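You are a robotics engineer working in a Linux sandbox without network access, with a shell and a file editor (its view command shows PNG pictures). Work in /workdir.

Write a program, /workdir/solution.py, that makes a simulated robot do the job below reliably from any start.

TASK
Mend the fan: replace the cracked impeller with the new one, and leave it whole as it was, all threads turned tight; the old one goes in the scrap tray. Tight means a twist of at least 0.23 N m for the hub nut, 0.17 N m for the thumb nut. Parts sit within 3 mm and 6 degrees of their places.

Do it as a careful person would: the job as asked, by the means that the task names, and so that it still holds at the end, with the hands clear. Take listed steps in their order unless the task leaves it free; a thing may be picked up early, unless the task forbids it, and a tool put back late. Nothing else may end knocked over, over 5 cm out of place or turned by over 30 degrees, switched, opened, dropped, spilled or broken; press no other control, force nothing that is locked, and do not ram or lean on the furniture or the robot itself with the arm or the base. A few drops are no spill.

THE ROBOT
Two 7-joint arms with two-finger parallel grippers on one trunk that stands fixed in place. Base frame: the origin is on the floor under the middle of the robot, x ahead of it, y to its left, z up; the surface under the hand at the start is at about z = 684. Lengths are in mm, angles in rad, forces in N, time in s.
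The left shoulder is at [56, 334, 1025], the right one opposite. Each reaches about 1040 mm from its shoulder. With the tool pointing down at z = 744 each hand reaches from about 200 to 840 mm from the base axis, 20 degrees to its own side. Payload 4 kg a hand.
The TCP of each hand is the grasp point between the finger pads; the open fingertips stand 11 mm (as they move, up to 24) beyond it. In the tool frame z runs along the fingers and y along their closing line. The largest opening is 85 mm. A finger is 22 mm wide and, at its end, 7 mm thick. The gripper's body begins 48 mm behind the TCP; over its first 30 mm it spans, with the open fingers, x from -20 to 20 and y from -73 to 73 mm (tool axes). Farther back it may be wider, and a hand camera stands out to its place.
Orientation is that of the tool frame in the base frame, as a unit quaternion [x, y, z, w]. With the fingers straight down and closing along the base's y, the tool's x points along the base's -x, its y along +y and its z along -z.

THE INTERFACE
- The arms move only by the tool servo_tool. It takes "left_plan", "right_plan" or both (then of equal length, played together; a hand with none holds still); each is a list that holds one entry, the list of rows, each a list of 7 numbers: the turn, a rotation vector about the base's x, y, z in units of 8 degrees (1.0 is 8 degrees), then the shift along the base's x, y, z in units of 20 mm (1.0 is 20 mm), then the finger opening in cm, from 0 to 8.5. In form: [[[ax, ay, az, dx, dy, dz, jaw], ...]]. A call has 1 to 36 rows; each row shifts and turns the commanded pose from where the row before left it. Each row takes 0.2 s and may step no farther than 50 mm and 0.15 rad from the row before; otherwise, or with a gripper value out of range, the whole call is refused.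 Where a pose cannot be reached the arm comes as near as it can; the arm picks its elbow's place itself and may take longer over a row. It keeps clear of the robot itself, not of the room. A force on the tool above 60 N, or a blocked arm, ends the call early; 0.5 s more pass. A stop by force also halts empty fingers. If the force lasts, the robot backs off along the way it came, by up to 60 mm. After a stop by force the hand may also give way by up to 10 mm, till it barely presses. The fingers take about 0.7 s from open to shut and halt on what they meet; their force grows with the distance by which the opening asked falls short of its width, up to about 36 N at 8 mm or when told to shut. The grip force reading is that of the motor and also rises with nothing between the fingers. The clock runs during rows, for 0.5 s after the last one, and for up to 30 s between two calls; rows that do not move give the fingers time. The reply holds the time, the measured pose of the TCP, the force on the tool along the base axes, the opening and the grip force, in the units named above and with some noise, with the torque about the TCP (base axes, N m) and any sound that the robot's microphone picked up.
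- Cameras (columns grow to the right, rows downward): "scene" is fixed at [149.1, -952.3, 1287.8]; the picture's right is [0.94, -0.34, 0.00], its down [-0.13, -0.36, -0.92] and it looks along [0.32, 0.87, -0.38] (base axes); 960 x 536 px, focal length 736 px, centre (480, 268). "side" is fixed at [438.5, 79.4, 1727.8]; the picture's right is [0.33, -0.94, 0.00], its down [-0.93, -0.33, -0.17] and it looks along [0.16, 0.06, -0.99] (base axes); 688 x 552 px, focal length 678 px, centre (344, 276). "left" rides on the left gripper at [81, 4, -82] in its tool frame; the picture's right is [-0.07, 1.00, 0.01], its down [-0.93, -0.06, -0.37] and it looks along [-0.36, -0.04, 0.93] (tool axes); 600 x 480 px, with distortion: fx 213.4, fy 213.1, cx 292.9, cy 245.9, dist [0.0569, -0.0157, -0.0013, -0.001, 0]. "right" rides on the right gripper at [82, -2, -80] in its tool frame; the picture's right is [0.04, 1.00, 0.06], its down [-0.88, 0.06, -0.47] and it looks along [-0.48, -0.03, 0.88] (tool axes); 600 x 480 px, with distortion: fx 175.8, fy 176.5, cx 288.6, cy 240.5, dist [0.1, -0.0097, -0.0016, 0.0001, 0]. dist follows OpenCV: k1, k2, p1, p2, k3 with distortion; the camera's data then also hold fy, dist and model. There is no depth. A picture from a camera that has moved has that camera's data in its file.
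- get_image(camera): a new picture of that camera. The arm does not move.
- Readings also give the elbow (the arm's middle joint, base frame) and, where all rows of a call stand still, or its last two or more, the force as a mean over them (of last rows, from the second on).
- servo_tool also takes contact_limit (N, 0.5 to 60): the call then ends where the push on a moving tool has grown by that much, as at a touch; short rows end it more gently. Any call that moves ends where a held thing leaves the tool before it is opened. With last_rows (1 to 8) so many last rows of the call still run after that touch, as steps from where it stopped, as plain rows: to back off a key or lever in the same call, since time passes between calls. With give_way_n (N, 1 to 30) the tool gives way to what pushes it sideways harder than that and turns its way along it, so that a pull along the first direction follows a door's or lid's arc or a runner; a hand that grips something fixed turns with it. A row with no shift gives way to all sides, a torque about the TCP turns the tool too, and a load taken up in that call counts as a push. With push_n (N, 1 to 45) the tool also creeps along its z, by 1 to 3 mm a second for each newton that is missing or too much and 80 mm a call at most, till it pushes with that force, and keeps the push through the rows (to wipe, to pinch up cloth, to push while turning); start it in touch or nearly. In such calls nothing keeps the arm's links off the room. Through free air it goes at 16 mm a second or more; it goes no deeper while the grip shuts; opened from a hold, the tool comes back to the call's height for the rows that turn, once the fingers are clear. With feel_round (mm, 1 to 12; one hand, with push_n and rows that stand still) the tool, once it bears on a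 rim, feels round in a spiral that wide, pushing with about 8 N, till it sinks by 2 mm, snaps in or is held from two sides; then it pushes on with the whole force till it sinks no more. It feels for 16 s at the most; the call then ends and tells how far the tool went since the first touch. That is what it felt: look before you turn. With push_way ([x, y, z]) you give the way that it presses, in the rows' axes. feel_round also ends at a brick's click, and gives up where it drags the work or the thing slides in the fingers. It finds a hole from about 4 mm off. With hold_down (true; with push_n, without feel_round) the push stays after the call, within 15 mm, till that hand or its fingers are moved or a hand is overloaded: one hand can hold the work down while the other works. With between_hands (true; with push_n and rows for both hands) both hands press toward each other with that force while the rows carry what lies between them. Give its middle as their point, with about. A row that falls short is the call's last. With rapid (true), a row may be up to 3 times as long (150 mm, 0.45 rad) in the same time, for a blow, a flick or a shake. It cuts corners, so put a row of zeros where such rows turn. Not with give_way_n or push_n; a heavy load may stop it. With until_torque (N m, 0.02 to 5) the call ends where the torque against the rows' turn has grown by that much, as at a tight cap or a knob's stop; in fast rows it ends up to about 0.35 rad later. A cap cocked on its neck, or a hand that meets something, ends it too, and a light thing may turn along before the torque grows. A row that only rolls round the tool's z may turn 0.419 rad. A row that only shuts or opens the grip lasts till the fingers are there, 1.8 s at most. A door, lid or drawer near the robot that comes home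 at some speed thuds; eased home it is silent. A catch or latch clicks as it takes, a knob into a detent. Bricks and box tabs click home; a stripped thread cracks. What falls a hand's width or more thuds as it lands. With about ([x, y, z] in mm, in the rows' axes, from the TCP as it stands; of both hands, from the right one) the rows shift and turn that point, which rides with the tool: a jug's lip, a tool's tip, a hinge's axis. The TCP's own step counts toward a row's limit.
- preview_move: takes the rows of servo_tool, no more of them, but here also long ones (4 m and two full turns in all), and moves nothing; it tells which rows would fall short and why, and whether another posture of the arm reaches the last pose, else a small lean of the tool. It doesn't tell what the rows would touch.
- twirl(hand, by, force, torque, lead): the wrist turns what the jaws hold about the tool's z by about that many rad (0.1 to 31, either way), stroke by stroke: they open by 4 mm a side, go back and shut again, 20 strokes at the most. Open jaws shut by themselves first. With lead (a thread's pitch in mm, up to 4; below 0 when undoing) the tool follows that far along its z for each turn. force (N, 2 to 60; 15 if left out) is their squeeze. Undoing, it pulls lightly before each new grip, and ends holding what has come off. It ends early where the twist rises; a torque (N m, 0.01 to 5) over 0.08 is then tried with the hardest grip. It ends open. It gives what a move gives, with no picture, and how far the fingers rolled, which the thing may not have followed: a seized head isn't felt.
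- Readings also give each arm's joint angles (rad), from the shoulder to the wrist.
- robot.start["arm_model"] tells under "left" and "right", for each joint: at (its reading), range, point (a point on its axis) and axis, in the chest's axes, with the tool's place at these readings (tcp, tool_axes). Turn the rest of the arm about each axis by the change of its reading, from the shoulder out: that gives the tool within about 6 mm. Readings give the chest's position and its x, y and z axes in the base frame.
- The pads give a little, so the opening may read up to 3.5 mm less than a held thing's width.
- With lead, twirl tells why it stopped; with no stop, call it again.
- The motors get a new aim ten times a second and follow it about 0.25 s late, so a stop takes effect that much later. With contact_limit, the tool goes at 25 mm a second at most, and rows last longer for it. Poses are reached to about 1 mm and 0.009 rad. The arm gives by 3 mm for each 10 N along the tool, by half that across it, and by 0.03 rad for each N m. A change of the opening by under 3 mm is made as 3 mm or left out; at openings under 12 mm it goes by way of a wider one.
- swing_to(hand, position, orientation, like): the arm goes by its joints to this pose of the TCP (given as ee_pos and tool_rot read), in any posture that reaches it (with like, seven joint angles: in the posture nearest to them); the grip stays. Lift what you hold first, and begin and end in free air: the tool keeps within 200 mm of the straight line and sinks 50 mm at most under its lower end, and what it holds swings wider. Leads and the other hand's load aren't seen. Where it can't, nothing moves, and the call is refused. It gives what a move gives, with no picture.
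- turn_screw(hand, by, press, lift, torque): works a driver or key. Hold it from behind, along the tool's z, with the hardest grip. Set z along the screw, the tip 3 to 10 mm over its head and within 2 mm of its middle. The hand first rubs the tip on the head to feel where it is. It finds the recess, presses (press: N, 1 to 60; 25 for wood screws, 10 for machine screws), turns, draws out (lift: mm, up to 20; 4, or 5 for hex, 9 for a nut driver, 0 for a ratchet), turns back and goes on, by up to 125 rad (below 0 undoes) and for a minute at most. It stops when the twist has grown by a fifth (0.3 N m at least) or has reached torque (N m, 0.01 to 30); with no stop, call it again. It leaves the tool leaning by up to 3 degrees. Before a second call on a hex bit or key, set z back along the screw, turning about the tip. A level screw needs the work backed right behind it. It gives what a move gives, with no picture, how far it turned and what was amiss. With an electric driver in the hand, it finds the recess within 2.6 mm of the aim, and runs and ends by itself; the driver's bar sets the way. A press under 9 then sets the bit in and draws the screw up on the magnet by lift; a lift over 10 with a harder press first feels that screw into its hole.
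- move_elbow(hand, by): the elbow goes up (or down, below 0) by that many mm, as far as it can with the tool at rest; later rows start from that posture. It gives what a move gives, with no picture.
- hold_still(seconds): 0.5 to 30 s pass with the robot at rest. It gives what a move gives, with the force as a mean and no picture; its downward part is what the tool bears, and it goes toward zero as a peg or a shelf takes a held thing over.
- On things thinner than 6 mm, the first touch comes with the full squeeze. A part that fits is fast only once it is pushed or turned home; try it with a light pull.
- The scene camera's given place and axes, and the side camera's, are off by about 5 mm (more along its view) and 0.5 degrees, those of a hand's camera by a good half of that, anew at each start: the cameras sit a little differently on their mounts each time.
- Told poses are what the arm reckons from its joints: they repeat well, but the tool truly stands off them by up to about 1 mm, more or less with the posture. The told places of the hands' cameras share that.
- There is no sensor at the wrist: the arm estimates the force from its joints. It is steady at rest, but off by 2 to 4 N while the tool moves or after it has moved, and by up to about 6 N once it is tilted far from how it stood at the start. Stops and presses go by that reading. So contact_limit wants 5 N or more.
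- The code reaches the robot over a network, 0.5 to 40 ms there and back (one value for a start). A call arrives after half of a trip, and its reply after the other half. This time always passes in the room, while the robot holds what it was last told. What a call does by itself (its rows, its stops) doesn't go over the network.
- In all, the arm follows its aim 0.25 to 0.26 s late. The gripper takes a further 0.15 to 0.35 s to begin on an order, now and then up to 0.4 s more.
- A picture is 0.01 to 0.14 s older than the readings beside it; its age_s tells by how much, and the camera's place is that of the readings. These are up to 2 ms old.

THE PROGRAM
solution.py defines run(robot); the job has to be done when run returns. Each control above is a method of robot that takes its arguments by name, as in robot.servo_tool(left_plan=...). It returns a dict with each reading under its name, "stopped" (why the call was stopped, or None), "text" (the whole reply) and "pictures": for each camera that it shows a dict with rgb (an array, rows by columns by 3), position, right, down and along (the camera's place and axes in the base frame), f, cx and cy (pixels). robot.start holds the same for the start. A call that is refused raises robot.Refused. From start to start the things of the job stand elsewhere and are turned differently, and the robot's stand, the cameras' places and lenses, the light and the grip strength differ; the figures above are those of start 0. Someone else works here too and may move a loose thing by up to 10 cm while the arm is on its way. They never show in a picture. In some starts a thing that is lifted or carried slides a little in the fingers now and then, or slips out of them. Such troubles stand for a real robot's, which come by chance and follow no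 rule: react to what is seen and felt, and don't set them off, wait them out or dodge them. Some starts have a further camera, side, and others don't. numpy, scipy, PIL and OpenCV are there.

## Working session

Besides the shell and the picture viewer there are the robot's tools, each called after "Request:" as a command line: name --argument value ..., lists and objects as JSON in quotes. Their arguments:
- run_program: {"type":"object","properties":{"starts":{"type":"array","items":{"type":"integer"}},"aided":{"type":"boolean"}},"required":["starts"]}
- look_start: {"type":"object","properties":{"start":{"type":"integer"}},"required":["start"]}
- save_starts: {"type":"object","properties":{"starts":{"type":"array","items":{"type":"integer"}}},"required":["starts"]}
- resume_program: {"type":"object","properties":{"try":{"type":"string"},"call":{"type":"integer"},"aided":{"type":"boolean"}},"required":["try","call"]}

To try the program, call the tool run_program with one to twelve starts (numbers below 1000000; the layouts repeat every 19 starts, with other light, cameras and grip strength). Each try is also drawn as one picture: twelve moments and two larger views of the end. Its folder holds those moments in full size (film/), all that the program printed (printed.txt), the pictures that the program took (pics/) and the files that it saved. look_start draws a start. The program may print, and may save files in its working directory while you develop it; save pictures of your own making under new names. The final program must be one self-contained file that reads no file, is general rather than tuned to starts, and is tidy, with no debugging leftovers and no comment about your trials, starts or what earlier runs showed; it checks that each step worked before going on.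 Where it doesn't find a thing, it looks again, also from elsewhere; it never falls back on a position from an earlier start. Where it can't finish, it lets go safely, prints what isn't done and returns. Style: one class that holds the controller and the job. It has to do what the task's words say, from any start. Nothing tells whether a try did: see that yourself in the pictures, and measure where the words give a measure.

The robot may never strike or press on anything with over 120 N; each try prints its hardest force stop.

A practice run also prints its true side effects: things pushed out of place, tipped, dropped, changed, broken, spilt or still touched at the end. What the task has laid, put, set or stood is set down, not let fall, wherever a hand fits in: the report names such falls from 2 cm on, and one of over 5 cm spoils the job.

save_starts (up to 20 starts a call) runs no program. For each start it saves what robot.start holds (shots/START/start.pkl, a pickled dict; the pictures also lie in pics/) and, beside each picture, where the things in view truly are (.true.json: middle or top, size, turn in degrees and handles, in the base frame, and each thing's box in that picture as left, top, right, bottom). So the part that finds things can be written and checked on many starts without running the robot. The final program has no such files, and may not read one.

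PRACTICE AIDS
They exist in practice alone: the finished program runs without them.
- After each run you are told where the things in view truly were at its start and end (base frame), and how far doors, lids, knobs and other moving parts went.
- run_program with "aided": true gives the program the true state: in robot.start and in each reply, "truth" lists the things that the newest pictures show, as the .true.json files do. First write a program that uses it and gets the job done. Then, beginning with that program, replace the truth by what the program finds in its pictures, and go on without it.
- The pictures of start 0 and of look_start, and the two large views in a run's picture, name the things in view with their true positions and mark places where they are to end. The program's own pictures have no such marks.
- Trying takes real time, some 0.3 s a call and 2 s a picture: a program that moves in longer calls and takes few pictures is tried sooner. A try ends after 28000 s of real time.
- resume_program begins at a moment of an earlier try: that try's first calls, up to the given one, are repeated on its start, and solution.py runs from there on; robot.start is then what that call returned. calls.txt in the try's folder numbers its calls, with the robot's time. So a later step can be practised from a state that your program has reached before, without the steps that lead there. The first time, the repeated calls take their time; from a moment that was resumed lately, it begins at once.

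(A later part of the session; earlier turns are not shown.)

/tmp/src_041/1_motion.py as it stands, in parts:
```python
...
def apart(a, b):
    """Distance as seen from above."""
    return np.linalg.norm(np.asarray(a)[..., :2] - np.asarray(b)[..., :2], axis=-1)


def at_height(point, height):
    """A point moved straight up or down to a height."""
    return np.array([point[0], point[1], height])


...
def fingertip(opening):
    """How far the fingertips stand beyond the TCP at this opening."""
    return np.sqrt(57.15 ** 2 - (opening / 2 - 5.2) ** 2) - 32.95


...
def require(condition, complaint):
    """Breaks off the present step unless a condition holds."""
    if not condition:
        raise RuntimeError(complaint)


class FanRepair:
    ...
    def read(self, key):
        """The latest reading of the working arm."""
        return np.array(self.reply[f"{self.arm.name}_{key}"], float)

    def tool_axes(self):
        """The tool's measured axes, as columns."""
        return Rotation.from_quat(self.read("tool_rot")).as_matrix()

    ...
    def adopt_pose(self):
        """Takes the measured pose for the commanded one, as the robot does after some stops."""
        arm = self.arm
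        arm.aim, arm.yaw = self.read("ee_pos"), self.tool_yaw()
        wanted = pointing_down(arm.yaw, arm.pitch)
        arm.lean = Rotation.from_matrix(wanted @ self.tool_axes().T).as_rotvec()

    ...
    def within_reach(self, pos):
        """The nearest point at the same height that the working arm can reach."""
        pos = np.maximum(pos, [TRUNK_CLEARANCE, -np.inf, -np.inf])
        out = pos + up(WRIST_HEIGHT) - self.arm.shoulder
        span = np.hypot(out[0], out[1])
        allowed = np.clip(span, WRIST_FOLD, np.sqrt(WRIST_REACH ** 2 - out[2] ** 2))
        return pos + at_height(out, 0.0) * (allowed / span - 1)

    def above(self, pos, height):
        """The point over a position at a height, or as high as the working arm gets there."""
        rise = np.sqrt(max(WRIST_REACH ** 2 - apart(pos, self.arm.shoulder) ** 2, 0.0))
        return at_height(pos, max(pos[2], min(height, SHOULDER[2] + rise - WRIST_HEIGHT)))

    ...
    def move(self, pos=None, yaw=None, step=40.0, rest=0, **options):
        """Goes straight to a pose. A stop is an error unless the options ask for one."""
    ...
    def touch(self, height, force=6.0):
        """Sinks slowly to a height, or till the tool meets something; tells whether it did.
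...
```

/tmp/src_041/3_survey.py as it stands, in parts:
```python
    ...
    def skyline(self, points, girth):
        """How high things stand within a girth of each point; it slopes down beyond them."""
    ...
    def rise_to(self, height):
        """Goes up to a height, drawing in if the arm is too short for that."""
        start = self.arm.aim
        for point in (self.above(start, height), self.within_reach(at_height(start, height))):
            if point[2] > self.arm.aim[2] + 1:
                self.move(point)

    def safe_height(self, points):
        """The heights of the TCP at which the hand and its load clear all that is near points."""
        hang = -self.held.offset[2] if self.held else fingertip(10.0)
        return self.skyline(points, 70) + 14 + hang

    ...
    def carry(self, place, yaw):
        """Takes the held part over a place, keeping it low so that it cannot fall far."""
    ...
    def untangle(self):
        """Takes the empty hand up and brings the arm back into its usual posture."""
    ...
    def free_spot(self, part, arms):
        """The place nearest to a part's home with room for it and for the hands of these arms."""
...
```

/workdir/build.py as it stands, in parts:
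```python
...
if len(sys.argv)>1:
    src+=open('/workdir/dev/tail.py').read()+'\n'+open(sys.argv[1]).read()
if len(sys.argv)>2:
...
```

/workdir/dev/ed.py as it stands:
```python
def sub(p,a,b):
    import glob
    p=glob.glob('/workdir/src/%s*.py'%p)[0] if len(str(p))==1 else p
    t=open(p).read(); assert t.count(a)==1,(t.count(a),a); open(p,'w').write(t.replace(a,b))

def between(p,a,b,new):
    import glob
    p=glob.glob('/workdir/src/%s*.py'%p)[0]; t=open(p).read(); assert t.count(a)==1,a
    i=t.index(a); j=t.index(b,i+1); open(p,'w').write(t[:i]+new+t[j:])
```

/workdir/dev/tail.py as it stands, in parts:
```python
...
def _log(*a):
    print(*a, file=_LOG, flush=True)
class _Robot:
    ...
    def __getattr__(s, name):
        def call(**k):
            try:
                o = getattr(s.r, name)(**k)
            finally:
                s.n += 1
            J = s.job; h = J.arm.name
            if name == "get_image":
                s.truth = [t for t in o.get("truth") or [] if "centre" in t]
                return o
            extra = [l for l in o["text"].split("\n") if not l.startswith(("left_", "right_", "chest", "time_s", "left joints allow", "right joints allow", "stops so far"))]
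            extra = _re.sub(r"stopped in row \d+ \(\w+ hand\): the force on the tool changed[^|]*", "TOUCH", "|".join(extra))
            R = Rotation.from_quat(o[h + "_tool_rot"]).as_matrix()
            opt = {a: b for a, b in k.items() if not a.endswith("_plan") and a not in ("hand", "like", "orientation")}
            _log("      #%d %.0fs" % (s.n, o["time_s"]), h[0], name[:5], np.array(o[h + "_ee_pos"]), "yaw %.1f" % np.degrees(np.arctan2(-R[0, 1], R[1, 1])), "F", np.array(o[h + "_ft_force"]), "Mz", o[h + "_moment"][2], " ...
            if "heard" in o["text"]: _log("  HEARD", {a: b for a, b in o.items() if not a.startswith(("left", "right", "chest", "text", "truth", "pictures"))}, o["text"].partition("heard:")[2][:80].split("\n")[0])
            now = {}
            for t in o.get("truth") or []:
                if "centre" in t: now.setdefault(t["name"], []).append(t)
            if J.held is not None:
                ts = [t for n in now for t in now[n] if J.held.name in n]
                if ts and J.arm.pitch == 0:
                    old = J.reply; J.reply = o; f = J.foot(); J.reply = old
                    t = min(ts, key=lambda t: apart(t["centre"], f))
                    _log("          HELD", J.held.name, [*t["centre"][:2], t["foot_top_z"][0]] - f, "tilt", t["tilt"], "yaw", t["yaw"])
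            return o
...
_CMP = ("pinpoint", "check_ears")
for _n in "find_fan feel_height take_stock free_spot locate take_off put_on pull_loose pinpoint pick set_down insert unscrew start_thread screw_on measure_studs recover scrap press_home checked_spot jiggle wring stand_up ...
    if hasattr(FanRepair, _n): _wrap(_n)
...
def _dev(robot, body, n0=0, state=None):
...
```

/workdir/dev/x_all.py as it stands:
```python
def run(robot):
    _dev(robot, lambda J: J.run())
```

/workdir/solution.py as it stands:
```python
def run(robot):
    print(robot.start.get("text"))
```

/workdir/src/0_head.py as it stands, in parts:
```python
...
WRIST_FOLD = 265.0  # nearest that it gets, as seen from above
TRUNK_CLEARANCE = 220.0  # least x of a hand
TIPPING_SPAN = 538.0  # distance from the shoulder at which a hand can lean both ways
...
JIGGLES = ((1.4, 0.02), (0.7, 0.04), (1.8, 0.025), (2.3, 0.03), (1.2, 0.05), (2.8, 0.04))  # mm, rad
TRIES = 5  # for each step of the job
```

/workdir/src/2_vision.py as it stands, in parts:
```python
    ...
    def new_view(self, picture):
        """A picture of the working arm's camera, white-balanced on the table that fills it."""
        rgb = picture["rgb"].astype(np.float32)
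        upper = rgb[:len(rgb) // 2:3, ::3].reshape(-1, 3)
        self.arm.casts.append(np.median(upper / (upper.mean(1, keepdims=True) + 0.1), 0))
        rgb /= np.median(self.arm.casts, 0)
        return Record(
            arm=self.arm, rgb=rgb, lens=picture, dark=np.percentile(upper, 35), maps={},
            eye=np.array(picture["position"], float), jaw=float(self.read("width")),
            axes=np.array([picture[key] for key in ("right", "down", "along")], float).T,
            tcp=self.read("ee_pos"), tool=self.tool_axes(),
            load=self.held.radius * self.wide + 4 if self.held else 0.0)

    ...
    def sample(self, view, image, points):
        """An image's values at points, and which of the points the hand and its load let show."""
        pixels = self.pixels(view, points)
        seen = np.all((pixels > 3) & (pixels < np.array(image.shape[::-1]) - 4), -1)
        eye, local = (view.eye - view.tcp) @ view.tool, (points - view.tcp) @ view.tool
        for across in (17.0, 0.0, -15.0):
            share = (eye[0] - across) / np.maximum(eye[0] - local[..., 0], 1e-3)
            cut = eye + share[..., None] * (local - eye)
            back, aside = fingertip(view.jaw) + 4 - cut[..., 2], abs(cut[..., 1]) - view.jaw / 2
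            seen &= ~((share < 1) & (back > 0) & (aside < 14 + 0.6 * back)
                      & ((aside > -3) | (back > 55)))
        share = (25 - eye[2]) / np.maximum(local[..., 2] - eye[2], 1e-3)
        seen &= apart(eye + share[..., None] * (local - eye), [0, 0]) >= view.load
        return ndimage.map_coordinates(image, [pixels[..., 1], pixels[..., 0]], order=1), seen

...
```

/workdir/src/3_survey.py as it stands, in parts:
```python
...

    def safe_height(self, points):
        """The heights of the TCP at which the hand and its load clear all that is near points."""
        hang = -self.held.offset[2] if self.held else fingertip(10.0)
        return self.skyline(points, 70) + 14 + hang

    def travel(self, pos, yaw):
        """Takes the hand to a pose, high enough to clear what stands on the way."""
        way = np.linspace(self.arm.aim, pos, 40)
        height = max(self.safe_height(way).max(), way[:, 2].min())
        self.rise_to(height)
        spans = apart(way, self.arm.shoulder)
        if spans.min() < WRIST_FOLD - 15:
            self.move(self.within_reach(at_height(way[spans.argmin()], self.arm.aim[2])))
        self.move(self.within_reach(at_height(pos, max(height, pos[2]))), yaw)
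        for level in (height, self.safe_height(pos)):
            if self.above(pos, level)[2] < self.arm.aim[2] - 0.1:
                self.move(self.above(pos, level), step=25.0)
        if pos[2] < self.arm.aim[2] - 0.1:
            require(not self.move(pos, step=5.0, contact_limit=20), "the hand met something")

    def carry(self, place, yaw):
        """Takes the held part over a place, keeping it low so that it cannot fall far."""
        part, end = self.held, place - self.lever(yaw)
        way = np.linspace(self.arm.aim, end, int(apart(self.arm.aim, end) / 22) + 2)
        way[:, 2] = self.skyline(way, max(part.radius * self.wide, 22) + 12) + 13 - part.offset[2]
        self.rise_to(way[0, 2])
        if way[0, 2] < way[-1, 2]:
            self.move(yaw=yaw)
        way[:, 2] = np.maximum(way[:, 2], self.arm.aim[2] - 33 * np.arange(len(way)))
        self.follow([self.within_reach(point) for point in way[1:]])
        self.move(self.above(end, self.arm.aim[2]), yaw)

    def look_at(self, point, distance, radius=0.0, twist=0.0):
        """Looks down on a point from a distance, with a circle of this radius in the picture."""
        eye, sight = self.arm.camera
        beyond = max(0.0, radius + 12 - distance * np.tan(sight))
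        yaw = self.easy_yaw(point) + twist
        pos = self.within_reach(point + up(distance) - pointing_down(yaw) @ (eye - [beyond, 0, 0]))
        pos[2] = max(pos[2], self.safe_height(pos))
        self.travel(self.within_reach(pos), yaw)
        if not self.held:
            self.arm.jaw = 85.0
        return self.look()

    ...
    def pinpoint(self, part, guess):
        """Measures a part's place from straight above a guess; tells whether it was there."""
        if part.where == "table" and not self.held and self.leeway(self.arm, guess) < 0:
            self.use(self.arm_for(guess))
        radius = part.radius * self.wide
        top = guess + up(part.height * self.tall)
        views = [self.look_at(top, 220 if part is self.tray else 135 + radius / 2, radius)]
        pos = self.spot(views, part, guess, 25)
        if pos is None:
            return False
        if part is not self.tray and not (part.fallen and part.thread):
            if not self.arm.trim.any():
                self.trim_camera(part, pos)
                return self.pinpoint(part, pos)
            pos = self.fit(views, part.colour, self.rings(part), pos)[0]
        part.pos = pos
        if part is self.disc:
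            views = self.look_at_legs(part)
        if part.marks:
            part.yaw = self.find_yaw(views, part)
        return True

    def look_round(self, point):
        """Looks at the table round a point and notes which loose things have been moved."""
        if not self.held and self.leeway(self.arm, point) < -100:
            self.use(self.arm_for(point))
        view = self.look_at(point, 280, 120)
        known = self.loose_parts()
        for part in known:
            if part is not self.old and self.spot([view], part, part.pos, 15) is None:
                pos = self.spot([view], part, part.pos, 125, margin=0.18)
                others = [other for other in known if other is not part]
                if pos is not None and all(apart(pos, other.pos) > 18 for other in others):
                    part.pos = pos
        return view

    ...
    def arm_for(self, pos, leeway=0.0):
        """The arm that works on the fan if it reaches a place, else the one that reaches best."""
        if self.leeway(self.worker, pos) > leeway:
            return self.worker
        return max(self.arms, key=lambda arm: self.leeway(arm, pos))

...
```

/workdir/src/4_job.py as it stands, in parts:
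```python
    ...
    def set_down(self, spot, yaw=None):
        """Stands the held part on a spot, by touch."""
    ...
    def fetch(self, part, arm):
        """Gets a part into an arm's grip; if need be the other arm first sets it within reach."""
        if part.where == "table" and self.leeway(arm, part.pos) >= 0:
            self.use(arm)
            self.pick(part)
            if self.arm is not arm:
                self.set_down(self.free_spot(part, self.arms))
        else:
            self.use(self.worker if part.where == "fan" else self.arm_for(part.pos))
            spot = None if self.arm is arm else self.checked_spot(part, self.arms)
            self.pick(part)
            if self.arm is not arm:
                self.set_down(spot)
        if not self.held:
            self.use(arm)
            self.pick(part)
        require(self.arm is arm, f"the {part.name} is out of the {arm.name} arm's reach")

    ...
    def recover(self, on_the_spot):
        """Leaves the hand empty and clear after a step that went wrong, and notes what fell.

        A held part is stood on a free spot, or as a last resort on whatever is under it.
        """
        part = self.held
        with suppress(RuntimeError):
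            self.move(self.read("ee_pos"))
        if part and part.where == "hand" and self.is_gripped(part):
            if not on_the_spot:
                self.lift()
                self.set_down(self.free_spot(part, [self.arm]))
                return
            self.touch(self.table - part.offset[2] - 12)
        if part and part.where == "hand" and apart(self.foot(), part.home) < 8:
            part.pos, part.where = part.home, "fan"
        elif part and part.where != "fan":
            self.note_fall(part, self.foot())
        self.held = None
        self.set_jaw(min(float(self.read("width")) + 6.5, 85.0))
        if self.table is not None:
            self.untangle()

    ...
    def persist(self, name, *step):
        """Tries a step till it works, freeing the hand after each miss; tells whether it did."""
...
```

```bash
cd /workdir && cat > /tmp/e.py <<'EOF'
exec(open('/workdir/dev/ed.py').read())
sub(0, '''TRUNK_CLEARANCE =''', '''MIRRORED = -0.15  # a second joint below this has the shoulder in its cramped, mirrored posture
TRUNK_CLEARANCE =''')
sub(0, 'TRIES = 5', 'TRIES = 6')
sub(2, '''            tcp=self.read("ee_pos"), tool=self.tool_axes(),
            load=self.held.radius * self.wide + 4 if self.held else 0.0)''', '''            tcp=self.read("ee_pos"), tool=self.tool_axes())''')
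sub(2, '''        share = (25 - eye[2]) / np.maximum(local[..., 2] - eye[2], 1e-3)
        seen &= apart(eye + share[..., None] * (local - eye), [0, 0]) >= view.load
''', '')
sub(2, 'which of the points the hand and its load let show', 'which of the points the hand lets show')
between(3, '    def safe_height(', '    def carry(', '''    def safe_height(self, points):
        """The heights of the TCP at which the empty hand clears all that is near these points."""
        return self.skyline(points, 70) + 14 + fingertip(10.0)

    def cross_to(self, pos, yaw):
        """Takes the empty hand toward a pose, at a height that clears the way; gives the height."""
        way = np.linspace(self.arm.aim, pos, 40)
        height = max(self.safe_height(way).max(), way[:, 2].min())
        self.rise_to(height)
        spans = apart(way, self.arm.shoulder)
        if spans.min() < WRIST_FOLD - 15:
            self.move(self.within_reach(at_height(way[spans.argmin()], self.arm.aim[2])))
        self.move(self.within_reach(at_height(pos, max(height, pos[2]))), yaw)
        return height

    def travel(self, pos, yaw):
        """Takes the empty hand over to a pose and down, with the shoulder in its usual posture."""
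        height = self.cross_to(pos, yaw)
        if self.read("joint angles")[1] < MIRRORED:
            self.untangle()
            height = self.cross_to(pos, yaw)
        for level in (height, self.safe_height(pos)):
            if self.above(pos, level)[2] < self.arm.aim[2] - 0.1:
                self.move(self.above(pos, level), step=25.0)
        if pos[2] < self.arm.aim[2] - 0.1:
            require(not self.move(pos, step=5.0, contact_limit=20), "the hand met something")

''')
sub(3, '''        if not self.held:
            self.arm.jaw = 85.0''', '''        self.arm.jaw = 85.0''')
sub(3, 'and not self.held and self.leeway', 'and self.leeway')
sub(3, 'if not self.held and self.leeway', 'if self.leeway')
sub(4, '''                self.set_down(self.free_spot(part, [self.arm]))
                return
            self.touch(self.table - part.offset[2] - 12)''', '''                self.set_down(self.free_spot(part, [self.arm]))
                return self.untangle()
            with suppress(RuntimeError):
                self.touch(self.table - part.offset[2] - 12)''')
sub('/workdir/dev/tail.py', '"j5", o[h + "_joint angles"][4],', '"j123", o[h + "_joint angles"][:3],')
sub('/workdir/dev/tail.py', 'look_round check_ears"', 'look_round check_ears untangle"')
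EOF
python3 /tmp/e.py && awk 'length>100{print FILENAME": "FNR}' src/*.py; ls runs/043_start163/*.pkl; grep -n get_image runs/042_start163/calls.txt | tail -14; cat dev/x_drop.py | head -20; cat build.py
```

```text
runs/043_start163/state_045.pkl
runs/043_start163/state_068.pkl
runs/043_start163/state_078.pkl
runs/043_start163/state_131.pkl
runs/043_start163/state_187.pkl
runs/043_start163/state_205.pkl
runs/043_start163/state_247.pkl
runs/043_start163/state_272.pkl
runs/043_start163/state_307.pkl
runs/043_start163/state_361.pkl
runs/043_start163/state_420.pkl
runs/043_start163/state_465.pkl
runs/043_start163/state_497.pkl
runs/043_start163/state_571.pkl
runs/043_start163/state_648.pkl
runs/043_start163/state_686.pkl
runs/043_start163/views.pkl
306:306 576.5 s get_image
309:309 578.7 s get_image
330:330 613.8 s get_image
333:333 616.1 s get_image
388:388 746.4 s get_image
391:391 748.9 s get_image
414:414 779.6 s get_image
417:417 781.7 s get_image
437:437 810.1 s get_image
440:440 812.1 s get_image
460:460 840.0 s get_image
463:463 842.8 s get_image
485:485 872.9 s get_image
488:488 874.9 s get_image
def run(robot):
    def body(J):
        if J.table is None:
            steps = [("a", J.take_stock), ("b", J.take_off, J.disc), ("c", J.measure_studs)]
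            steps += [("d", J.take_off, p) for p in (*J.thumb_nuts, J.guard, J.hub_nut)]
            for s in steps:
                assert any(J.attempt(*s) for _ in range(3))
        rng = np.random.default_rng(int(J.table * 1000) + J.robot.n)
        for k in range(5):
            nut = [J.hub_nut, J.thumb_nuts[0], J.thumb_nuts[1]][k % 3]
            assert any(J.attempt("pick", J.pick, nut) for _ in range(3))
            share = rng.uniform(0, 1)
            place = nut.pos + (J.fan - nut.pos) * share * (J.gap(nut.pos, HOUSING[0][0]) - 25) / apart(nut.pos, J.fan)
            J.move(J.arm.aim + up(rng.uniform(45, 75)))
            J.move(at_height(place, J.arm.aim[2]), J.easy_yaw(place))
            with suppress(RuntimeError): J.pitch_to(rng.uniform(0.2, 0.8))
            J.set_jaw(40.0)
            J.recover()
            _log("DROP", nut.name, "#%d" % J.robot.n); t0 = J.reply["time_s"]
            ok = any(J.attempt("stand", lambda: None) for _ in range(3))
import sys,glob
src=''.join(open(f).read() for f in sorted(glob.glob('/workdir/src/*.py')))
if len(sys.argv)>1:
    src+=open('/workdir/dev/tail.py').read()+'\n'+open(sys.argv[1]).read()
if len(sys.argv)>2:
    import base64,zlib
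    src+='\n_STATE=%r\n_N0=%d\n'%(base64.b64encode(zlib.compress(open(sys.argv[2],'rb').read())),int(sys.argv[2].split('_')[-1][:-4]))
open('/workdir/solution.py','w').write(src)
compile(src,'solution.py','exec')
```

```bash
cd /workdir && cat > dev/x_res.py <<'EOF'
def run(robot):
    def body(J):
        a = J.arm
        for J.arm in J.arms: J.adopt_pose()
        J.arm = a
        _log("START joints", J.read("joint angles"))
        print(J.persist("fit guard", J.put_on, J.guard))
    _dev(robot, body, 384, _STATE)
EOF
python3 build.py dev/x_res.py runs/043_start163/state_420.pkl
```

```text
(no output)
```

Request:
resume_program --try "042_start163" --call 384 --aided true

```text
start 163: the program ran to its end; ended at 787 s after 33 calls; force stops 0; side effects: none; picture: runs/045_start163/film.png
truly, at the start (base frame, mm): new impeller middle [456.0, -267.0, 818.0], turned -45.0 degrees; finger guard middle [572.0, 52.0, 896.0], turned -93.0 degrees; hub nut middle [572.0, 52.0, 887.0], turned -93.0 degrees; thumb nut middle [576.0, 120.0, 887.0], turned -93.0 degrees; thumb nut middle [567.0, -17.0, 887.0], turned -93.0 degrees; front disc middle [572.0, 52.0, 903.0], turned -93.0 degrees; cracked impeller middle [573.0, 52.0, 865.0], turned -93.0 degrees; scrap tray top [664.0, 237.0, 808.0], turned -16.0 degrees
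truly, at the end (base frame, mm): new impeller middle [572.0, 52.0, 865.0], turned -94.0 degrees; finger guard middle [572.0, 52.0, 896.0], turned -94.0 degrees; hub nut middle [572.0, 52.0, 887.0], turned 139.0 degrees; thumb nut middle [528.0, 240.0, 812.0], turned 180.0 degrees; thumb nut middle [420.0, 144.0, 812.0], turned 132.0 degrees; front disc middle [405.0, -116.0, 849.0], turned -117.0 degrees; cracked impeller middle [664.0, 236.0, 822.0], turned -74.0 degrees; scrap tray top [664.0, 237.0, 808.0], turned -16.0 degrees; scrap tray middle [664.0, 237.0, 820.0], turned -16.0 degrees; leaflet middle [918.0, 78.0, 940.0], turned -82.0 degrees
True
```

```bash
cd /workdir && d=$(ls -d runs/045_*); grep -v "HELD\|vote" $d/log.txt | sed 's/  */ /g' | cut -c1-190 | head -60
```

```text
START joints [ 0.9 0.9 0.9 1.2 -0.7 1.4 0.4]
> put_on [guard] #384
> take_off [guard] #384
> pick [guard] #384
> locate [guard] #384
> look_round [[399.7 267.3 803.7]] #384
 #385 742s l servo [571. 51.4 933.6] yaw 151.6 F [0.1 0.7 1.1] Mz -0.12 w 0.0 67.6 j7 0.417 j123 [0.911, 0.852, 0.916] 
 #386 745s l servo [324.9 284.9 998.6] yaw 169.7 F [1.7 0.7 0.1] Mz -0.05 w 0.0 67.4 j7 -0.265 j123 [1.557, -0.218, 1.211] 
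> untangle [] #386
 #387 746s l servo [ 324.9 285.2 1033.4] yaw 169.7 F [0.7 1.2 0.5] Mz -0.06 w 0.0 67.6 j7 -0.309 j123 [1.497, -0.26, 1.093] 
 #388 747s l servo [ 325.3 284.3 1033.5] yaw 169.6 F [ 1.5 1.9 -0.3] Mz 0.03 w 0.0 67.7 j7 -0.314 j123 [1.522, -0.257, 1.11] 
 #389 748s l servo [ 324.6 285.2 1039.2] yaw 169.6 F [ 1.4 1.8 -0.1] Mz -0.03 w 0.0 67.7 j7 -0.319 j123 [1.511, -0.264, 1.093] 
 #390 752s l swing [ 430.5 269.4 1079.5] yaw 179.9 F [2.3 1.6 1.8] Mz -0.22 w 0.0 67.3 j7 -0.093 j123 [0.473, 0.157, 0.375] {'position': [430.0, 270.0, 1078.7370621035955]} 
 #391 753s l servo [323.7 286.6 997.8] yaw 169.4 F [2. 0.1 0.8] Mz -0.03 w 0.0 67.7 j7 0.003 j123 [0.49, -0.049, 0.318] 
 #392 755s l servo [323.9 286.1 997.9] yaw 169.4 F [ 1.8 -0.7 0.3] Mz -0.01 w 85.1 0.1 j7 0.002 j123 [0.49, -0.049, 0.318] 
 #393 PIC
< look_round view
> pinpoint [guard,[399.7 267.3 803.7]] #393
 #394 756s l servo [331.9 285. 934.5] yaw 169.6 F [ 0.7 -0.1 2.5] Mz -0.1 w 85.1 0.0 j7 0.065 j123 [0.464, 0.073, 0.328] 
 #395 757s l servo [331.8 285.2 935.1] yaw 169.6 F [0.1 0.2 2. ] Mz -0.14 w 85.1 0.1 j7 0.065 j123 [0.464, 0.07, 0.328] 
 #396 PIC
< pinpoint True
 CMP guard [399.5 267.7 803.7] err [-0.5 -0.3 -0.3] yaw -75.5 -75.0 tilt 0
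 #397 759s l servo [399. 268.2 883.2] yaw 169.4 F [-0.6 0.9 0.5] Mz -0.14 w 35.5 0.0 j7 0.168 j123 [0.41, 0.319, 0.3] 
 #398 760s l servo [399.3 268. 874.2] yaw 169.4 F [1.1 0.9 1.6] Mz -0.1 w 35.5 0.5 j7 0.176 j123 [0.403, 0.339, 0.295] {'contact_limit': 20} 
 #399 760s l servo [399.1 267.9 874.2] yaw 169.4 F [1.1 0.9 1.6] Mz -0.1 w 35.5 0.0 j7 0.176 j123 [0.405, 0.339, 0.295] 
 #400 762s l servo [398.9 267.8 857.4] yaw 169.4 F [1.1 1.3 1. ] Mz -0.07 w 35.5 0.4 j7 0.194 j123 [0.391, 0.375, 0.281] {'contact_limit': 6.0} 
 #401 764s l servo [399. 267.8 857.6] yaw 169.4 F [1.4 1.1 1.3] Mz -0.09 w 24.9 86.6 j7 0.194 j123 [0.391, 0.375, 0.281] 
 #402 765s l servo [399. 267.6 869.4] yaw 169.4 F [-0.6 1.5 -0.5] Mz -0.02 w 24.9 86.9 j7 0.178 j123 [0.4, 0.349, 0.288] {'contact_limit': 12} 
> insert [2.645,874.757] #402
 #403 767s l servo [398.6 268.5 869.5] yaw 151.8 F [ 1.6 1.3 -0.6] Mz 0.0 w 24.9 86.8 j7 0.367 j123 [0.234, 0.346, 0.077] 
 #404 770s l servo [569.9 51.8 960.8] yaw 151.8 F [2.5 0.7 0.7] Mz -0.06 w 24.9 87.0 j7 0.016 j123 [0.517, 0.712, 0.042] 
 #405 771s l servo [569.7 52. 961. ] yaw 151.8 F [1.4 0.7 1.1] Mz -0.12 w 24.9 86.9 j7 0.016 j123 [0.517, 0.71, 0.042] 
 #406 772s l servo [570. 52.5 951.6] yaw 151.8 F [2.1 0.8 1.3] Mz 0.01 w 24.9 86.7 j7 0.017 j123 [0.515, 0.716, 0.042] {'contact_limit': 6.0} 
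 #407 773s l servo [570.1 52.4 951.8] yaw 151.8 F [2.2 0.8 1.3] Mz 0.0 w 24.9 86.4 j7 0.017 j123 [0.515, 0.716, 0.042] 
 #408 774s l servo [570.9 51.5 951.7] yaw 151.8 F [2.6 1.1 0. ] Mz -0.03 w 24.9 86.9 j7 0.016 j123 [0.517, 0.719, 0.042] 
 #409 775s l servo [570.6 52.2 951.8] yaw 151.3 F [1.1 2.2 0.1] Mz -0.09 w 24.9 86.5 j7 0.024 j123 [0.515, 0.717, 0.04] 
 #410 778s l servo [570.9 52.2 928.5] yaw 151.3 F [1.6 0. 1.8] Mz 0.05 w 24.9 86.6 j7 0.026 j123 [0.511, 0.735, 0.037] {'contact_limit': 6.0} TOUCH
 #411 780s l servo [570.8 52.5 928.6] yaw 151.3 F [0.3 1.1 1. ] Mz 0.06 w 24.9 85.8 j7 0.026 j123 [0.51, 0.735, 0.035] {'contact_limit': 6.0} TOUCH
 #412 782s l servo [570.8 52.5 928.6] yaw 151.2 F [0.4 1.1 0.5] Mz 0.07 w 35.9 0.4 j7 0.028 j123 [0.511, 0.735, 0.037] 
 #413 782s l servo [570.7 52.6 948.4] yaw 151.2 F [0.7 0.8 0.4] Mz 0.03 w 35.9 0.1 j7 0.026 j123 [0.51, 0.719, 0.035] 
> check_ears [guard] #413
 #414 783s l servo [570.9 52.9 954.7] yaw 151.2 F [ 0.3 1.6 -0.9] Mz 0.04 w 35.9 0.0 j7 0.026 j123 [0.51, 0.714, 0.035] 
 #415 785s l servo [503.2 94.5 988.9] yaw 151.2 F [1.6 2.1 0.3] Mz -0.08 w 35.9 0.1 j7 0.028 j123 [0.504, 0.504, 0.03] 
 #416 787s l servo [503.2 94.9 989.7] yaw 151.2 F [1.6 2.3 0.9] Mz -0.1 w 85.1 0.1 j7 0.028 j123 [0.504, 0.503, 0.03] 
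 #417 PIC
 CMP guard [571.2 52.3 874.7] err [-0.8 0.3 -0.3] yaw -93.7 -94.0 tilt 0
END table 803.7370621035955 wide 1.0402173345644539 tall 1.145483613109512 fan [571.2 51.8 803.7] trim [[-0.31, 1.24, -6.11, -0.34, -0.04, 0.0], [-2.24, 1.91, 0.0, 0.0, 0.0, 0.0]]
```

```bash
cd /workdir && python3 build.py dev/x_all.py && cp -r src /tmp/src_046
```

```text
(no output)
```

Request:
run_program --starts '[172,173,174,175,176,177,178,179,180,181,182,183]' --aided true

```text
start 172: the program ran to its end; ended at 1402 s after 749 calls; force stops 0; side effects: none; picture: runs/046_start172/film.png
truly, at the start (base frame, mm): new impeller middle [369.0, -304.0, 660.0], turned -65.0 degrees; finger guard middle [518.0, 3.0, 724.0], turned -90.0 degrees; hub nut middle [518.0, 3.0, 717.0], turned -90.0 degrees; thumb nut middle [518.0, 67.0, 717.0], turned -90.0 degrees; thumb nut middle [518.0, -60.0, 717.0], turned -90.0 degrees; front disc middle [518.0, 3.0, 730.0], turned -90.0 degrees; cracked impeller middle [519.0, 3.0, 699.0], turned -90.0 degrees; scrap tray top [510.0, 270.0, 653.0], turned -107.0 degrees; scrap tray middle [510.0, 270.0, 662.0], turned -107.0 degrees; leaflet middle [811.0, 106.0, 763.0], turned -91.0 degrees
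truly, at the end (base frame, mm): new impeller middle [517.0, 3.0, 699.0], turned 64.0 degrees; finger guard middle [518.0, 4.0, 724.0], turned -90.0 degrees; hub nut middle [518.0, 3.0, 717.0], turned -25.0 degrees; thumb nut middle [518.0, -60.0, 717.0], turned -12.0 degrees; front disc middle [518.0, 3.0, 730.0], turned -90.0 degrees; cracked impeller middle [510.0, 271.0, 664.0], turned -63.0 degrees; scrap tray top [510.0, 270.0, 653.0], turned -107.0 degrees; scrap tray middle [510.0, 270.0, 662.0], turned -107.0 degrees
The fan is mended.

start 173: the program ran to its end; ended at 1420 s after 748 calls; force stops 0; side effects: none; picture: runs/046_start173/film.png
truly, at the start (base frame, mm): new impeller middle [421.0, -267.0, 839.0], turned 73.0 degrees; finger guard middle [537.0, 30.0, 914.0], turned -87.0 degrees; hub nut middle [537.0, 30.0, 905.0], turned -87.0 degrees; thumb nut middle [533.0, 103.0, 905.0], turned -87.0 degrees; thumb nut middle [540.0, -44.0, 905.0], turned -87.0 degrees; front disc middle [537.0, 30.0, 920.0], turned -87.0 degrees; cracked impeller middle [538.0, 30.0, 884.0], turned -87.0 degrees; scrap tray top [469.0, 262.0, 830.0], turned 131.0 degrees; scrap tray middle [469.0, 262.0, 841.0], turned 131.0 degrees
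truly, at the end (base frame, mm): new impeller middle [538.0, 29.0, 884.0], turned -138.0 degrees; finger guard middle [536.0, 31.0, 914.0], turned -87.0 degrees; hub nut middle [537.0, 30.0, 905.0], turned -128.0 degrees; thumb nut middle [533.0, 103.0, 905.0], turned 131.0 degrees; thumb nut middle [540.0, -44.0, 905.0], turned 145.0 degrees; front disc middle [537.0, 30.0, 920.0], turned -87.0 degrees; cracked impeller middle [469.0, 263.0, 843.0], turned -68.0 degrees; scrap tray top [469.0, 262.0, 830.0], turned 131.0 degrees; scrap tray middle [469.0, 262.0, 841.0], turned 131.0 degrees
Trouble when trying to take the hub nut off: the left arm was stopped: stopped in row 6 (left hand): the held thing left the tool; the commanded pose is now the measured one
Trouble when trying to fit the new impeller: the new impeller found no footing
The fan is mended.

start 174: the program ran to its end; ended at 1212 s after 652 calls; force stops 0; side effects: none; picture: runs/046_start174/film.png
truly, at the start (base frame, mm): new impeller middle [478.0, 146.0, 865.0], turned 162.0 degrees; finger guard middle [556.0, -148.0, 944.0], turned -96.0 degrees; hub nut middle [556.0, -148.0, 934.0], turned -96.0 degrees; thumb nut middle [564.0, -78.0, 935.0], turned -96.0 degrees; thumb nut middle [549.0, -217.0, 935.0], turned -96.0 degrees; front disc middle [556.0, -148.0, 950.0], turned -96.0 degrees; cracked impeller middle [557.0, -148.0, 912.0], turned -96.0 degrees; scrap tray top [506.0, -431.0, 855.0], turned -85.0 degrees; scrap tray middle [506.0, -431.0, 867.0], turned -85.0 degrees
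truly, at the end (base frame, mm): new impeller middle [555.0, -147.0, 912.0], turned 110.0 degrees; finger guard middle [556.0, -147.0, 943.0], turned -96.0 degrees; hub nut middle [556.0, -148.0, 934.0], turned 37.0 degrees; thumb nut middle [564.0, -78.0, 935.0], turned 17.0 degrees; thumb nut middle [549.0, -217.0, 935.0], turned 30.0 degrees; front disc middle [556.0, -148.0, 950.0], turned -96.0 degrees; cracked impeller middle [505.0, -432.0, 869.0], turned -129.0 degrees; scrap tray top [506.0, -431.0, 855.0], turned -85.0 degrees; scrap tray middle [506.0, -431.0, 867.0], turned -85.0 degrees
The fan is mended.

start 175: the program ran to its end; ended at 1298 s after 674 calls; force stops 0; side effects: none; picture: runs/046_start175/film.png
truly, at the start (base frame, mm): new impeller middle [436.0, 120.0, 818.0], turned -145.0 degrees; finger guard middle [639.0, 3.0, 900.0], turned -84.0 degrees; hub nut middle [639.0, 3.0, 891.0], turned -84.0 degrees; thumb nut middle [631.0, 74.0, 891.0], turned -84.0 degrees; thumb nut middle [646.0, -68.0, 891.0], turned -84.0 degrees; front disc middle [639.0, 3.0, 908.0], turned -84.0 degrees; cracked impeller middle [640.0, 3.0, 867.0], turned -84.0 degrees; scrap tray top [684.0, -240.0, 808.0], turned -89.0 degrees
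truly, at the end (base frame, mm): new impeller middle [639.0, 2.0, 867.0], turned -135.0 degrees; finger guard middle [639.0, 3.0, 900.0], turned -84.0 degrees; hub nut middle [639.0, 3.0, 891.0], turned 144.0 degrees; thumb nut middle [631.0, 74.0, 891.0], turned 120.0 degrees; thumb nut middle [646.0, -68.0, 891.0], turned 142.0 degrees; front disc middle [639.0, 3.0, 908.0], turned -84.0 degrees; cracked impeller middle [683.0, -242.0, 822.0], turned 179.0 degrees; scrap tray top [684.0, -240.0, 808.0], turned -89.0 degrees
The fan is mended.

start 176: the program ran to its end; ended at 1057 s after 585 calls; force stops 0; side effects: none; picture: runs/046_start176/film.png
truly, at the start (base frame, mm): new impeller middle [456.0, -204.0, 777.0], turned -43.0 degrees; finger guard middle [550.0, 89.0, 846.0], turned -90.0 degrees; hub nut middle [550.0, 89.0, 838.0], turned -90.0 degrees; thumb nut middle [550.0, 160.0, 838.0], turned -90.0 degrees; thumb nut middle [549.0, 17.0, 838.0], turned -90.0 degrees; front disc middle [550.0, 89.0, 852.0], turned -90.0 degrees; cracked impeller middle [551.0, 89.0, 819.0], turned -90.0 degrees; scrap tray top [516.0, 394.0, 769.0], turned 69.0 degrees; scrap tray middle [516.0, 394.0, 779.0], turned 69.0 degrees
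truly, at the end (base frame, mm): new impeller middle [550.0, 90.0, 819.0], turned -38.0 degrees; finger guard middle [550.0, 88.0, 846.0], turned -90.0 degrees; hub nut middle [550.0, 89.0, 838.0], turned -165.0 degrees; thumb nut middle [550.0, 160.0, 838.0], turned 176.0 degrees; thumb nut middle [549.0, 17.0, 838.0], turned 170.0 degrees; front disc middle [550.0, 89.0, 852.0], turned -91.0 degrees; cracked impeller middle [515.0, 393.0, 781.0], turned -56.0 degrees; scrap tray top [516.0, 394.0, 769.0], turned 69.0 degrees; scrap tray middle [516.0, 394.0, 779.0], turned 69.0 degrees
The fan is mended.

start 177: the program ran to its end; ended at 1302 s after 688 calls; force stops 0; side effects: none; picture: runs/046_start177/film.png
truly, at the start (base frame, mm): new impeller middle [628.0, 253.0, 711.0], turned -160.0 degrees; finger guard middle [630.0, -54.0, 774.0], turned -95.0 degrees; hub nut middle [630.0, -54.0, 767.0], turned -95.0 degrees; thumb nut middle [635.0, 10.0, 767.0], turned -95.0 degrees; thumb nut middle [624.0, -117.0, 767.0], turned -95.0 degrees; front disc middle [630.0, -54.0, 780.0], turned -95.0 degrees; cracked impeller middle [631.0, -54.0, 749.0], turned -95.0 degrees; scrap tray top [657.0, -339.0, 703.0], turned -102.0 degrees; scrap tray middle [657.0, -339.0, 712.0], turned -102.0 degrees
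truly, at the end (base frame, mm): new impeller middle [630.0, -52.0, 749.0], turned 14.0 degrees; finger guard middle [630.0, -53.0, 774.0], turned -96.0 degrees; hub nut middle [630.0, -54.0, 767.0], turned -135.0 degrees; thumb nut middle [624.0, -117.0, 767.0], turned -139.0 degrees; front disc middle [630.0, -54.0, 780.0], turned -95.0 degrees; cracked impeller middle [659.0, -338.0, 714.0], turned -121.0 degrees; scrap tray top [657.0, -339.0, 703.0], turned -102.0 degrees
The fan is mended.

start 178: the program ran to its end; ended at 1435 s after 752 calls; force stops 0; side effects: none; picture: runs/046_start178/film.png
truly, at the start (base frame, mm): new impeller middle [708.0, 284.0, 716.0], turned 82.0 degrees; finger guard middle [560.0, -66.0, 790.0], turned -92.0 degrees; hub nut middle [560.0, -66.0, 782.0], turned -92.0 degrees; thumb nut middle [562.0, -3.0, 782.0], turned -92.0 degrees; thumb nut middle [558.0, -130.0, 782.0], turned -92.0 degrees; front disc middle [560.0, -66.0, 797.0], turned -92.0 degrees; cracked impeller middle [561.0, -66.0, 761.0], turned -92.0 degrees; scrap tray top [586.0, -438.0, 708.0], turned -85.0 degrees; scrap tray middle [586.0, -438.0, 718.0], turned -85.0 degrees; leaflet middle [856.0, -159.0, 844.0], turned -105.0 degrees
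truly, at the end (base frame, mm): new impeller middle [560.0, -66.0, 761.0], turned -41.0 degrees; finger guard middle [560.0, -67.0, 790.0], turned -91.0 degrees; hub nut middle [560.0, -66.0, 782.0], turned -67.0 degrees; thumb nut middle [562.0, -3.0, 782.0], turned -74.0 degrees; thumb nut middle [558.0, -130.0, 782.0], turned -94.0 degrees; front disc middle [560.0, -66.0, 797.0], turned -92.0 degrees; cracked impeller middle [588.0, -439.0, 720.0], turned -131.0 degrees; scrap tray top [587.0, -438.0, 708.0], turned -85.0 degrees; scrap tray middle [587.0, -438.0, 718.0], turned -85.0 degrees
The fan is mended.

start 179: the program ran to its end; ended at 1325 s after 685 calls; force stops 0; side effects: none; picture: runs/046_start179/film.png
truly, at the start (base frame, mm): new impeller middle [632.0, -314.0, 728.0], turned -3.0 degrees; finger guard middle [571.0, -91.0, 803.0], turned -92.0 degrees; thumb nut middle [573.0, -23.0, 795.0], turned -92.0 degrees; thumb nut middle [569.0, -159.0, 795.0], turned -92.0 degrees; front disc middle [571.0, -91.0, 810.0], turned -92.0 degrees; cracked impeller middle [572.0, -91.0, 773.0], turned -92.0 degrees; scrap tray top [530.0, 151.0, 718.0], turned 23.0 degrees; scrap tray middle [530.0, 151.0, 730.0], turned 23.0 degrees
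truly, at the end (base frame, mm): new impeller middle [571.0, -90.0, 773.0], turned 12.0 degrees; finger guard middle [572.0, -91.0, 803.0], turned -92.0 degrees; thumb nut middle [573.0, -23.0, 795.0], turned 51.0 degrees; thumb nut middle [569.0, -159.0, 795.0], turned 121.0 degrees; front disc middle [571.0, -91.0, 810.0], turned -92.0 degrees; cracked impeller middle [531.0, 154.0, 732.0], turned -71.0 degrees; scrap tray top [530.0, 151.0, 718.0], turned 23.0 degrees
The fan is mended.

start 180: the program ran to its end; ended at 1319 s after 697 calls; force stops 0; side effects: none; picture: runs/046_start180/film.png
truly, at the start (base frame, mm): new impeller middle [565.0, -403.0, 799.0], turned 141.0 degrees; finger guard middle [671.0, -136.0, 881.0], turned -95.0 degrees; hub nut middle [671.0, -136.0, 871.0], turned -95.0 degrees; thumb nut middle [678.0, -65.0, 871.0], turned -95.0 degrees; thumb nut middle [665.0, -207.0, 871.0], turned -95.0 degrees; front disc middle [671.0, -136.0, 888.0], turned -95.0 degrees; cracked impeller middle [672.0, -136.0, 848.0], turned -95.0 degrees; scrap tray top [671.0, 78.0, 789.0], turned -117.0 degrees; scrap tray middle [671.0, 78.0, 801.0], turned -117.0 degrees
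truly, at the end (base frame, mm): new impeller middle [671.0, -137.0, 848.0], turned 161.0 degrees; finger guard middle [672.0, -135.0, 881.0], turned -95.0 degrees; hub nut middle [671.0, -136.0, 871.0], turned -129.0 degrees; thumb nut middle [665.0, -207.0, 871.0], turned -133.0 degrees; front disc middle [671.0, -136.0, 888.0], turned -95.0 degrees; cracked impeller middle [671.0, 82.0, 803.0], turned 3.0 degrees; scrap tray top [671.0, 78.0, 789.0], turned -117.0 degrees
The fan is mended.

start 181: the program ran to its end; ended at 1373 s after 750 calls; force stops 0; side effects: none; picture: runs/046_start181/film.png
truly, at the start (base frame, mm): new impeller middle [526.0, -432.0, 665.0], turned -93.0 degrees; finger guard middle [520.0, -95.0, 726.0], turned -92.0 degrees; thumb nut middle [523.0, -33.0, 719.0], turned -92.0 degrees; thumb nut middle [518.0, -158.0, 719.0], turned -92.0 degrees; front disc middle [520.0, -95.0, 732.0], turned -92.0 degrees; scrap tray top [399.0, 276.0, 657.0], turned -12.0 degrees; scrap tray middle [399.0, 276.0, 666.0], turned -12.0 degrees; leaflet middle [795.0, -96.0, 769.0], turned -106.0 degrees
truly, at the end (base frame, mm): new impeller middle [521.0, -94.0, 702.0], turned -40.0 degrees; finger guard middle [520.0, -95.0, 726.0], turned -92.0 degrees; hub nut middle [520.0, -95.0, 719.0], turned 116.0 degrees; thumb nut middle [523.0, -33.0, 719.0], turned 19.0 degrees; thumb nut middle [518.0, -158.0, 719.0], turned 34.0 degrees; front disc middle [520.0, -95.0, 732.0], turned -92.0 degrees; cracked impeller middle [399.0, 278.0, 668.0], turned 20.0 degrees; scrap tray top [399.0, 276.0, 657.0], turned -12.0 degrees; scrap tray middle [399.0, 276.0, 666.0], turned -12.0 degrees
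Trouble when trying to fit the hub nut: the fingers missed the hub nut
The fan is mended.

start 182: the program ran to its end; ended at 1236 s after 686 calls; force stops 1, the hardest at 95 N; side effects: none; picture: runs/046_start182/film.png
truly, at the start (base frame, mm): new impeller middle [456.0, -267.0, 818.0], turned -45.0 degrees; finger guard middle [572.0, 52.0, 896.0], turned -93.0 degrees; hub nut middle [572.0, 52.0, 887.0], turned -93.0 degrees; thumb nut middle [576.0, 120.0, 887.0], turned -93.0 degrees; thumb nut middle [567.0, -17.0, 887.0], turned -93.0 degrees; front disc middle [572.0, 52.0, 903.0], turned -93.0 degrees; cracked impeller middle [573.0, 52.0, 865.0], turned -93.0 degrees; scrap tray top [664.0, 237.0, 808.0], turned -16.0 degrees
truly, at the end (base frame, mm): new impeller middle [573.0, 52.0, 865.0], turned -93.0 degrees; finger guard middle [572.0, 52.0, 896.0], turned -94.0 degrees; hub nut middle [572.0, 52.0, 887.0], turned 138.0 degrees; thumb nut middle [567.0, -17.0, 887.0], turned 174.0 degrees; front disc middle [572.0, 52.0, 903.0], turned -93.0 degrees; scrap tray top [664.0, 237.0, 808.0], turned -16.0 degrees
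Trouble when trying to fit the thumb nut: the left arm was stopped: stopped in row 2 (left hand): the held thing left the tool; the commanded pose is now the measured one
The fan is mended.

start 183: the program ran to its end; ended at 1172 s after 634 calls; force stops 0; side effects: none; picture: runs/046_start183/film.png
truly, at the start (base frame, mm): new impeller middle [426.0, -5.0, 757.0], turned -105.0 degrees; finger guard middle [563.0, -96.0, 827.0], turned -91.0 degrees; hub nut middle [563.0, -96.0, 819.0], turned -91.0 degrees; thumb nut middle [564.0, -34.0, 819.0], turned -91.0 degrees; thumb nut middle [562.0, -158.0, 819.0], turned -91.0 degrees; front disc middle [563.0, -96.0, 833.0], turned -91.0 degrees; cracked impeller middle [564.0, -96.0, 799.0], turned -91.0 degrees; scrap tray top [588.0, -281.0, 748.0], turned -126.0 degrees; scrap tray middle [588.0, -281.0, 759.0], turned -126.0 degrees
truly, at the end (base frame, mm): new impeller middle [564.0, -96.0, 799.0], turned -143.0 degrees; finger guard middle [564.0, -95.0, 827.0], turned -91.0 degrees; hub nut middle [563.0, -96.0, 819.0], turned 24.0 degrees; thumb nut middle [564.0, -34.0, 819.0], turned -17.0 degrees; thumb nut middle [562.0, -158.0, 819.0], turned 3.0 degrees; front disc middle [563.0, -96.0, 833.0], turned -91.0 degrees; cracked impeller middle [588.0, -281.0, 761.0], turned -111.0 degrees; scrap tray top [588.0, -281.0, 748.0], turned -126.0 degrees; scrap tray middle [588.0, -281.0, 759.0], turned -126.0 degrees
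The fan is mended.
```

```bash
cd /workdir && grep -c untangle runs/046_*/log.txt; grep -n "!!\|above 60\|over 60\|overload" runs/046_start182/log.txt | cut -c1-420; grep -n "!!" runs/046_start173/log.txt | cut -c1-200
```

```text
runs/046_start172/log.txt:0
runs/046_start173/log.txt:2
runs/046_start174/log.txt:1
runs/046_start175/log.txt:1
runs/046_start176/log.txt:0
runs/046_start177/log.txt:0
runs/046_start178/log.txt:0
runs/046_start179/log.txt:0
runs/046_start180/log.txt:0
runs/046_start181/log.txt:1
runs/046_start182/log.txt:1
runs/046_start183/log.txt:0
805:!! insert RuntimeError('the left arm was stopped: stopped in row 2 (left hand): the held thing left the tool; the commanded pose is now the measured one')
806:!! start_thread RuntimeError('the left arm was stopped: stopped in row 2 (left hand): the held thing left the tool; the commanded pose is now the measured one')
807:!! screw_on RuntimeError('the left arm was stopped: stopped in row 2 (left hand): the held thing left the tool; the commanded pose is now the measured one')
432:!! set_down RuntimeError('the left arm was stopped: stopped in row 6 (left hand): the held thing left the tool; the commanded pose is now the measured one')
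433:!! take_off RuntimeError('the left arm was stopped: stopped in row 6 (left hand): the held thing left the tool; the commanded pose is now the measured one')
618:!! set_down RuntimeError('the new impeller found no footing')
619:!! put_on RuntimeError('the new impeller found no footing')
```

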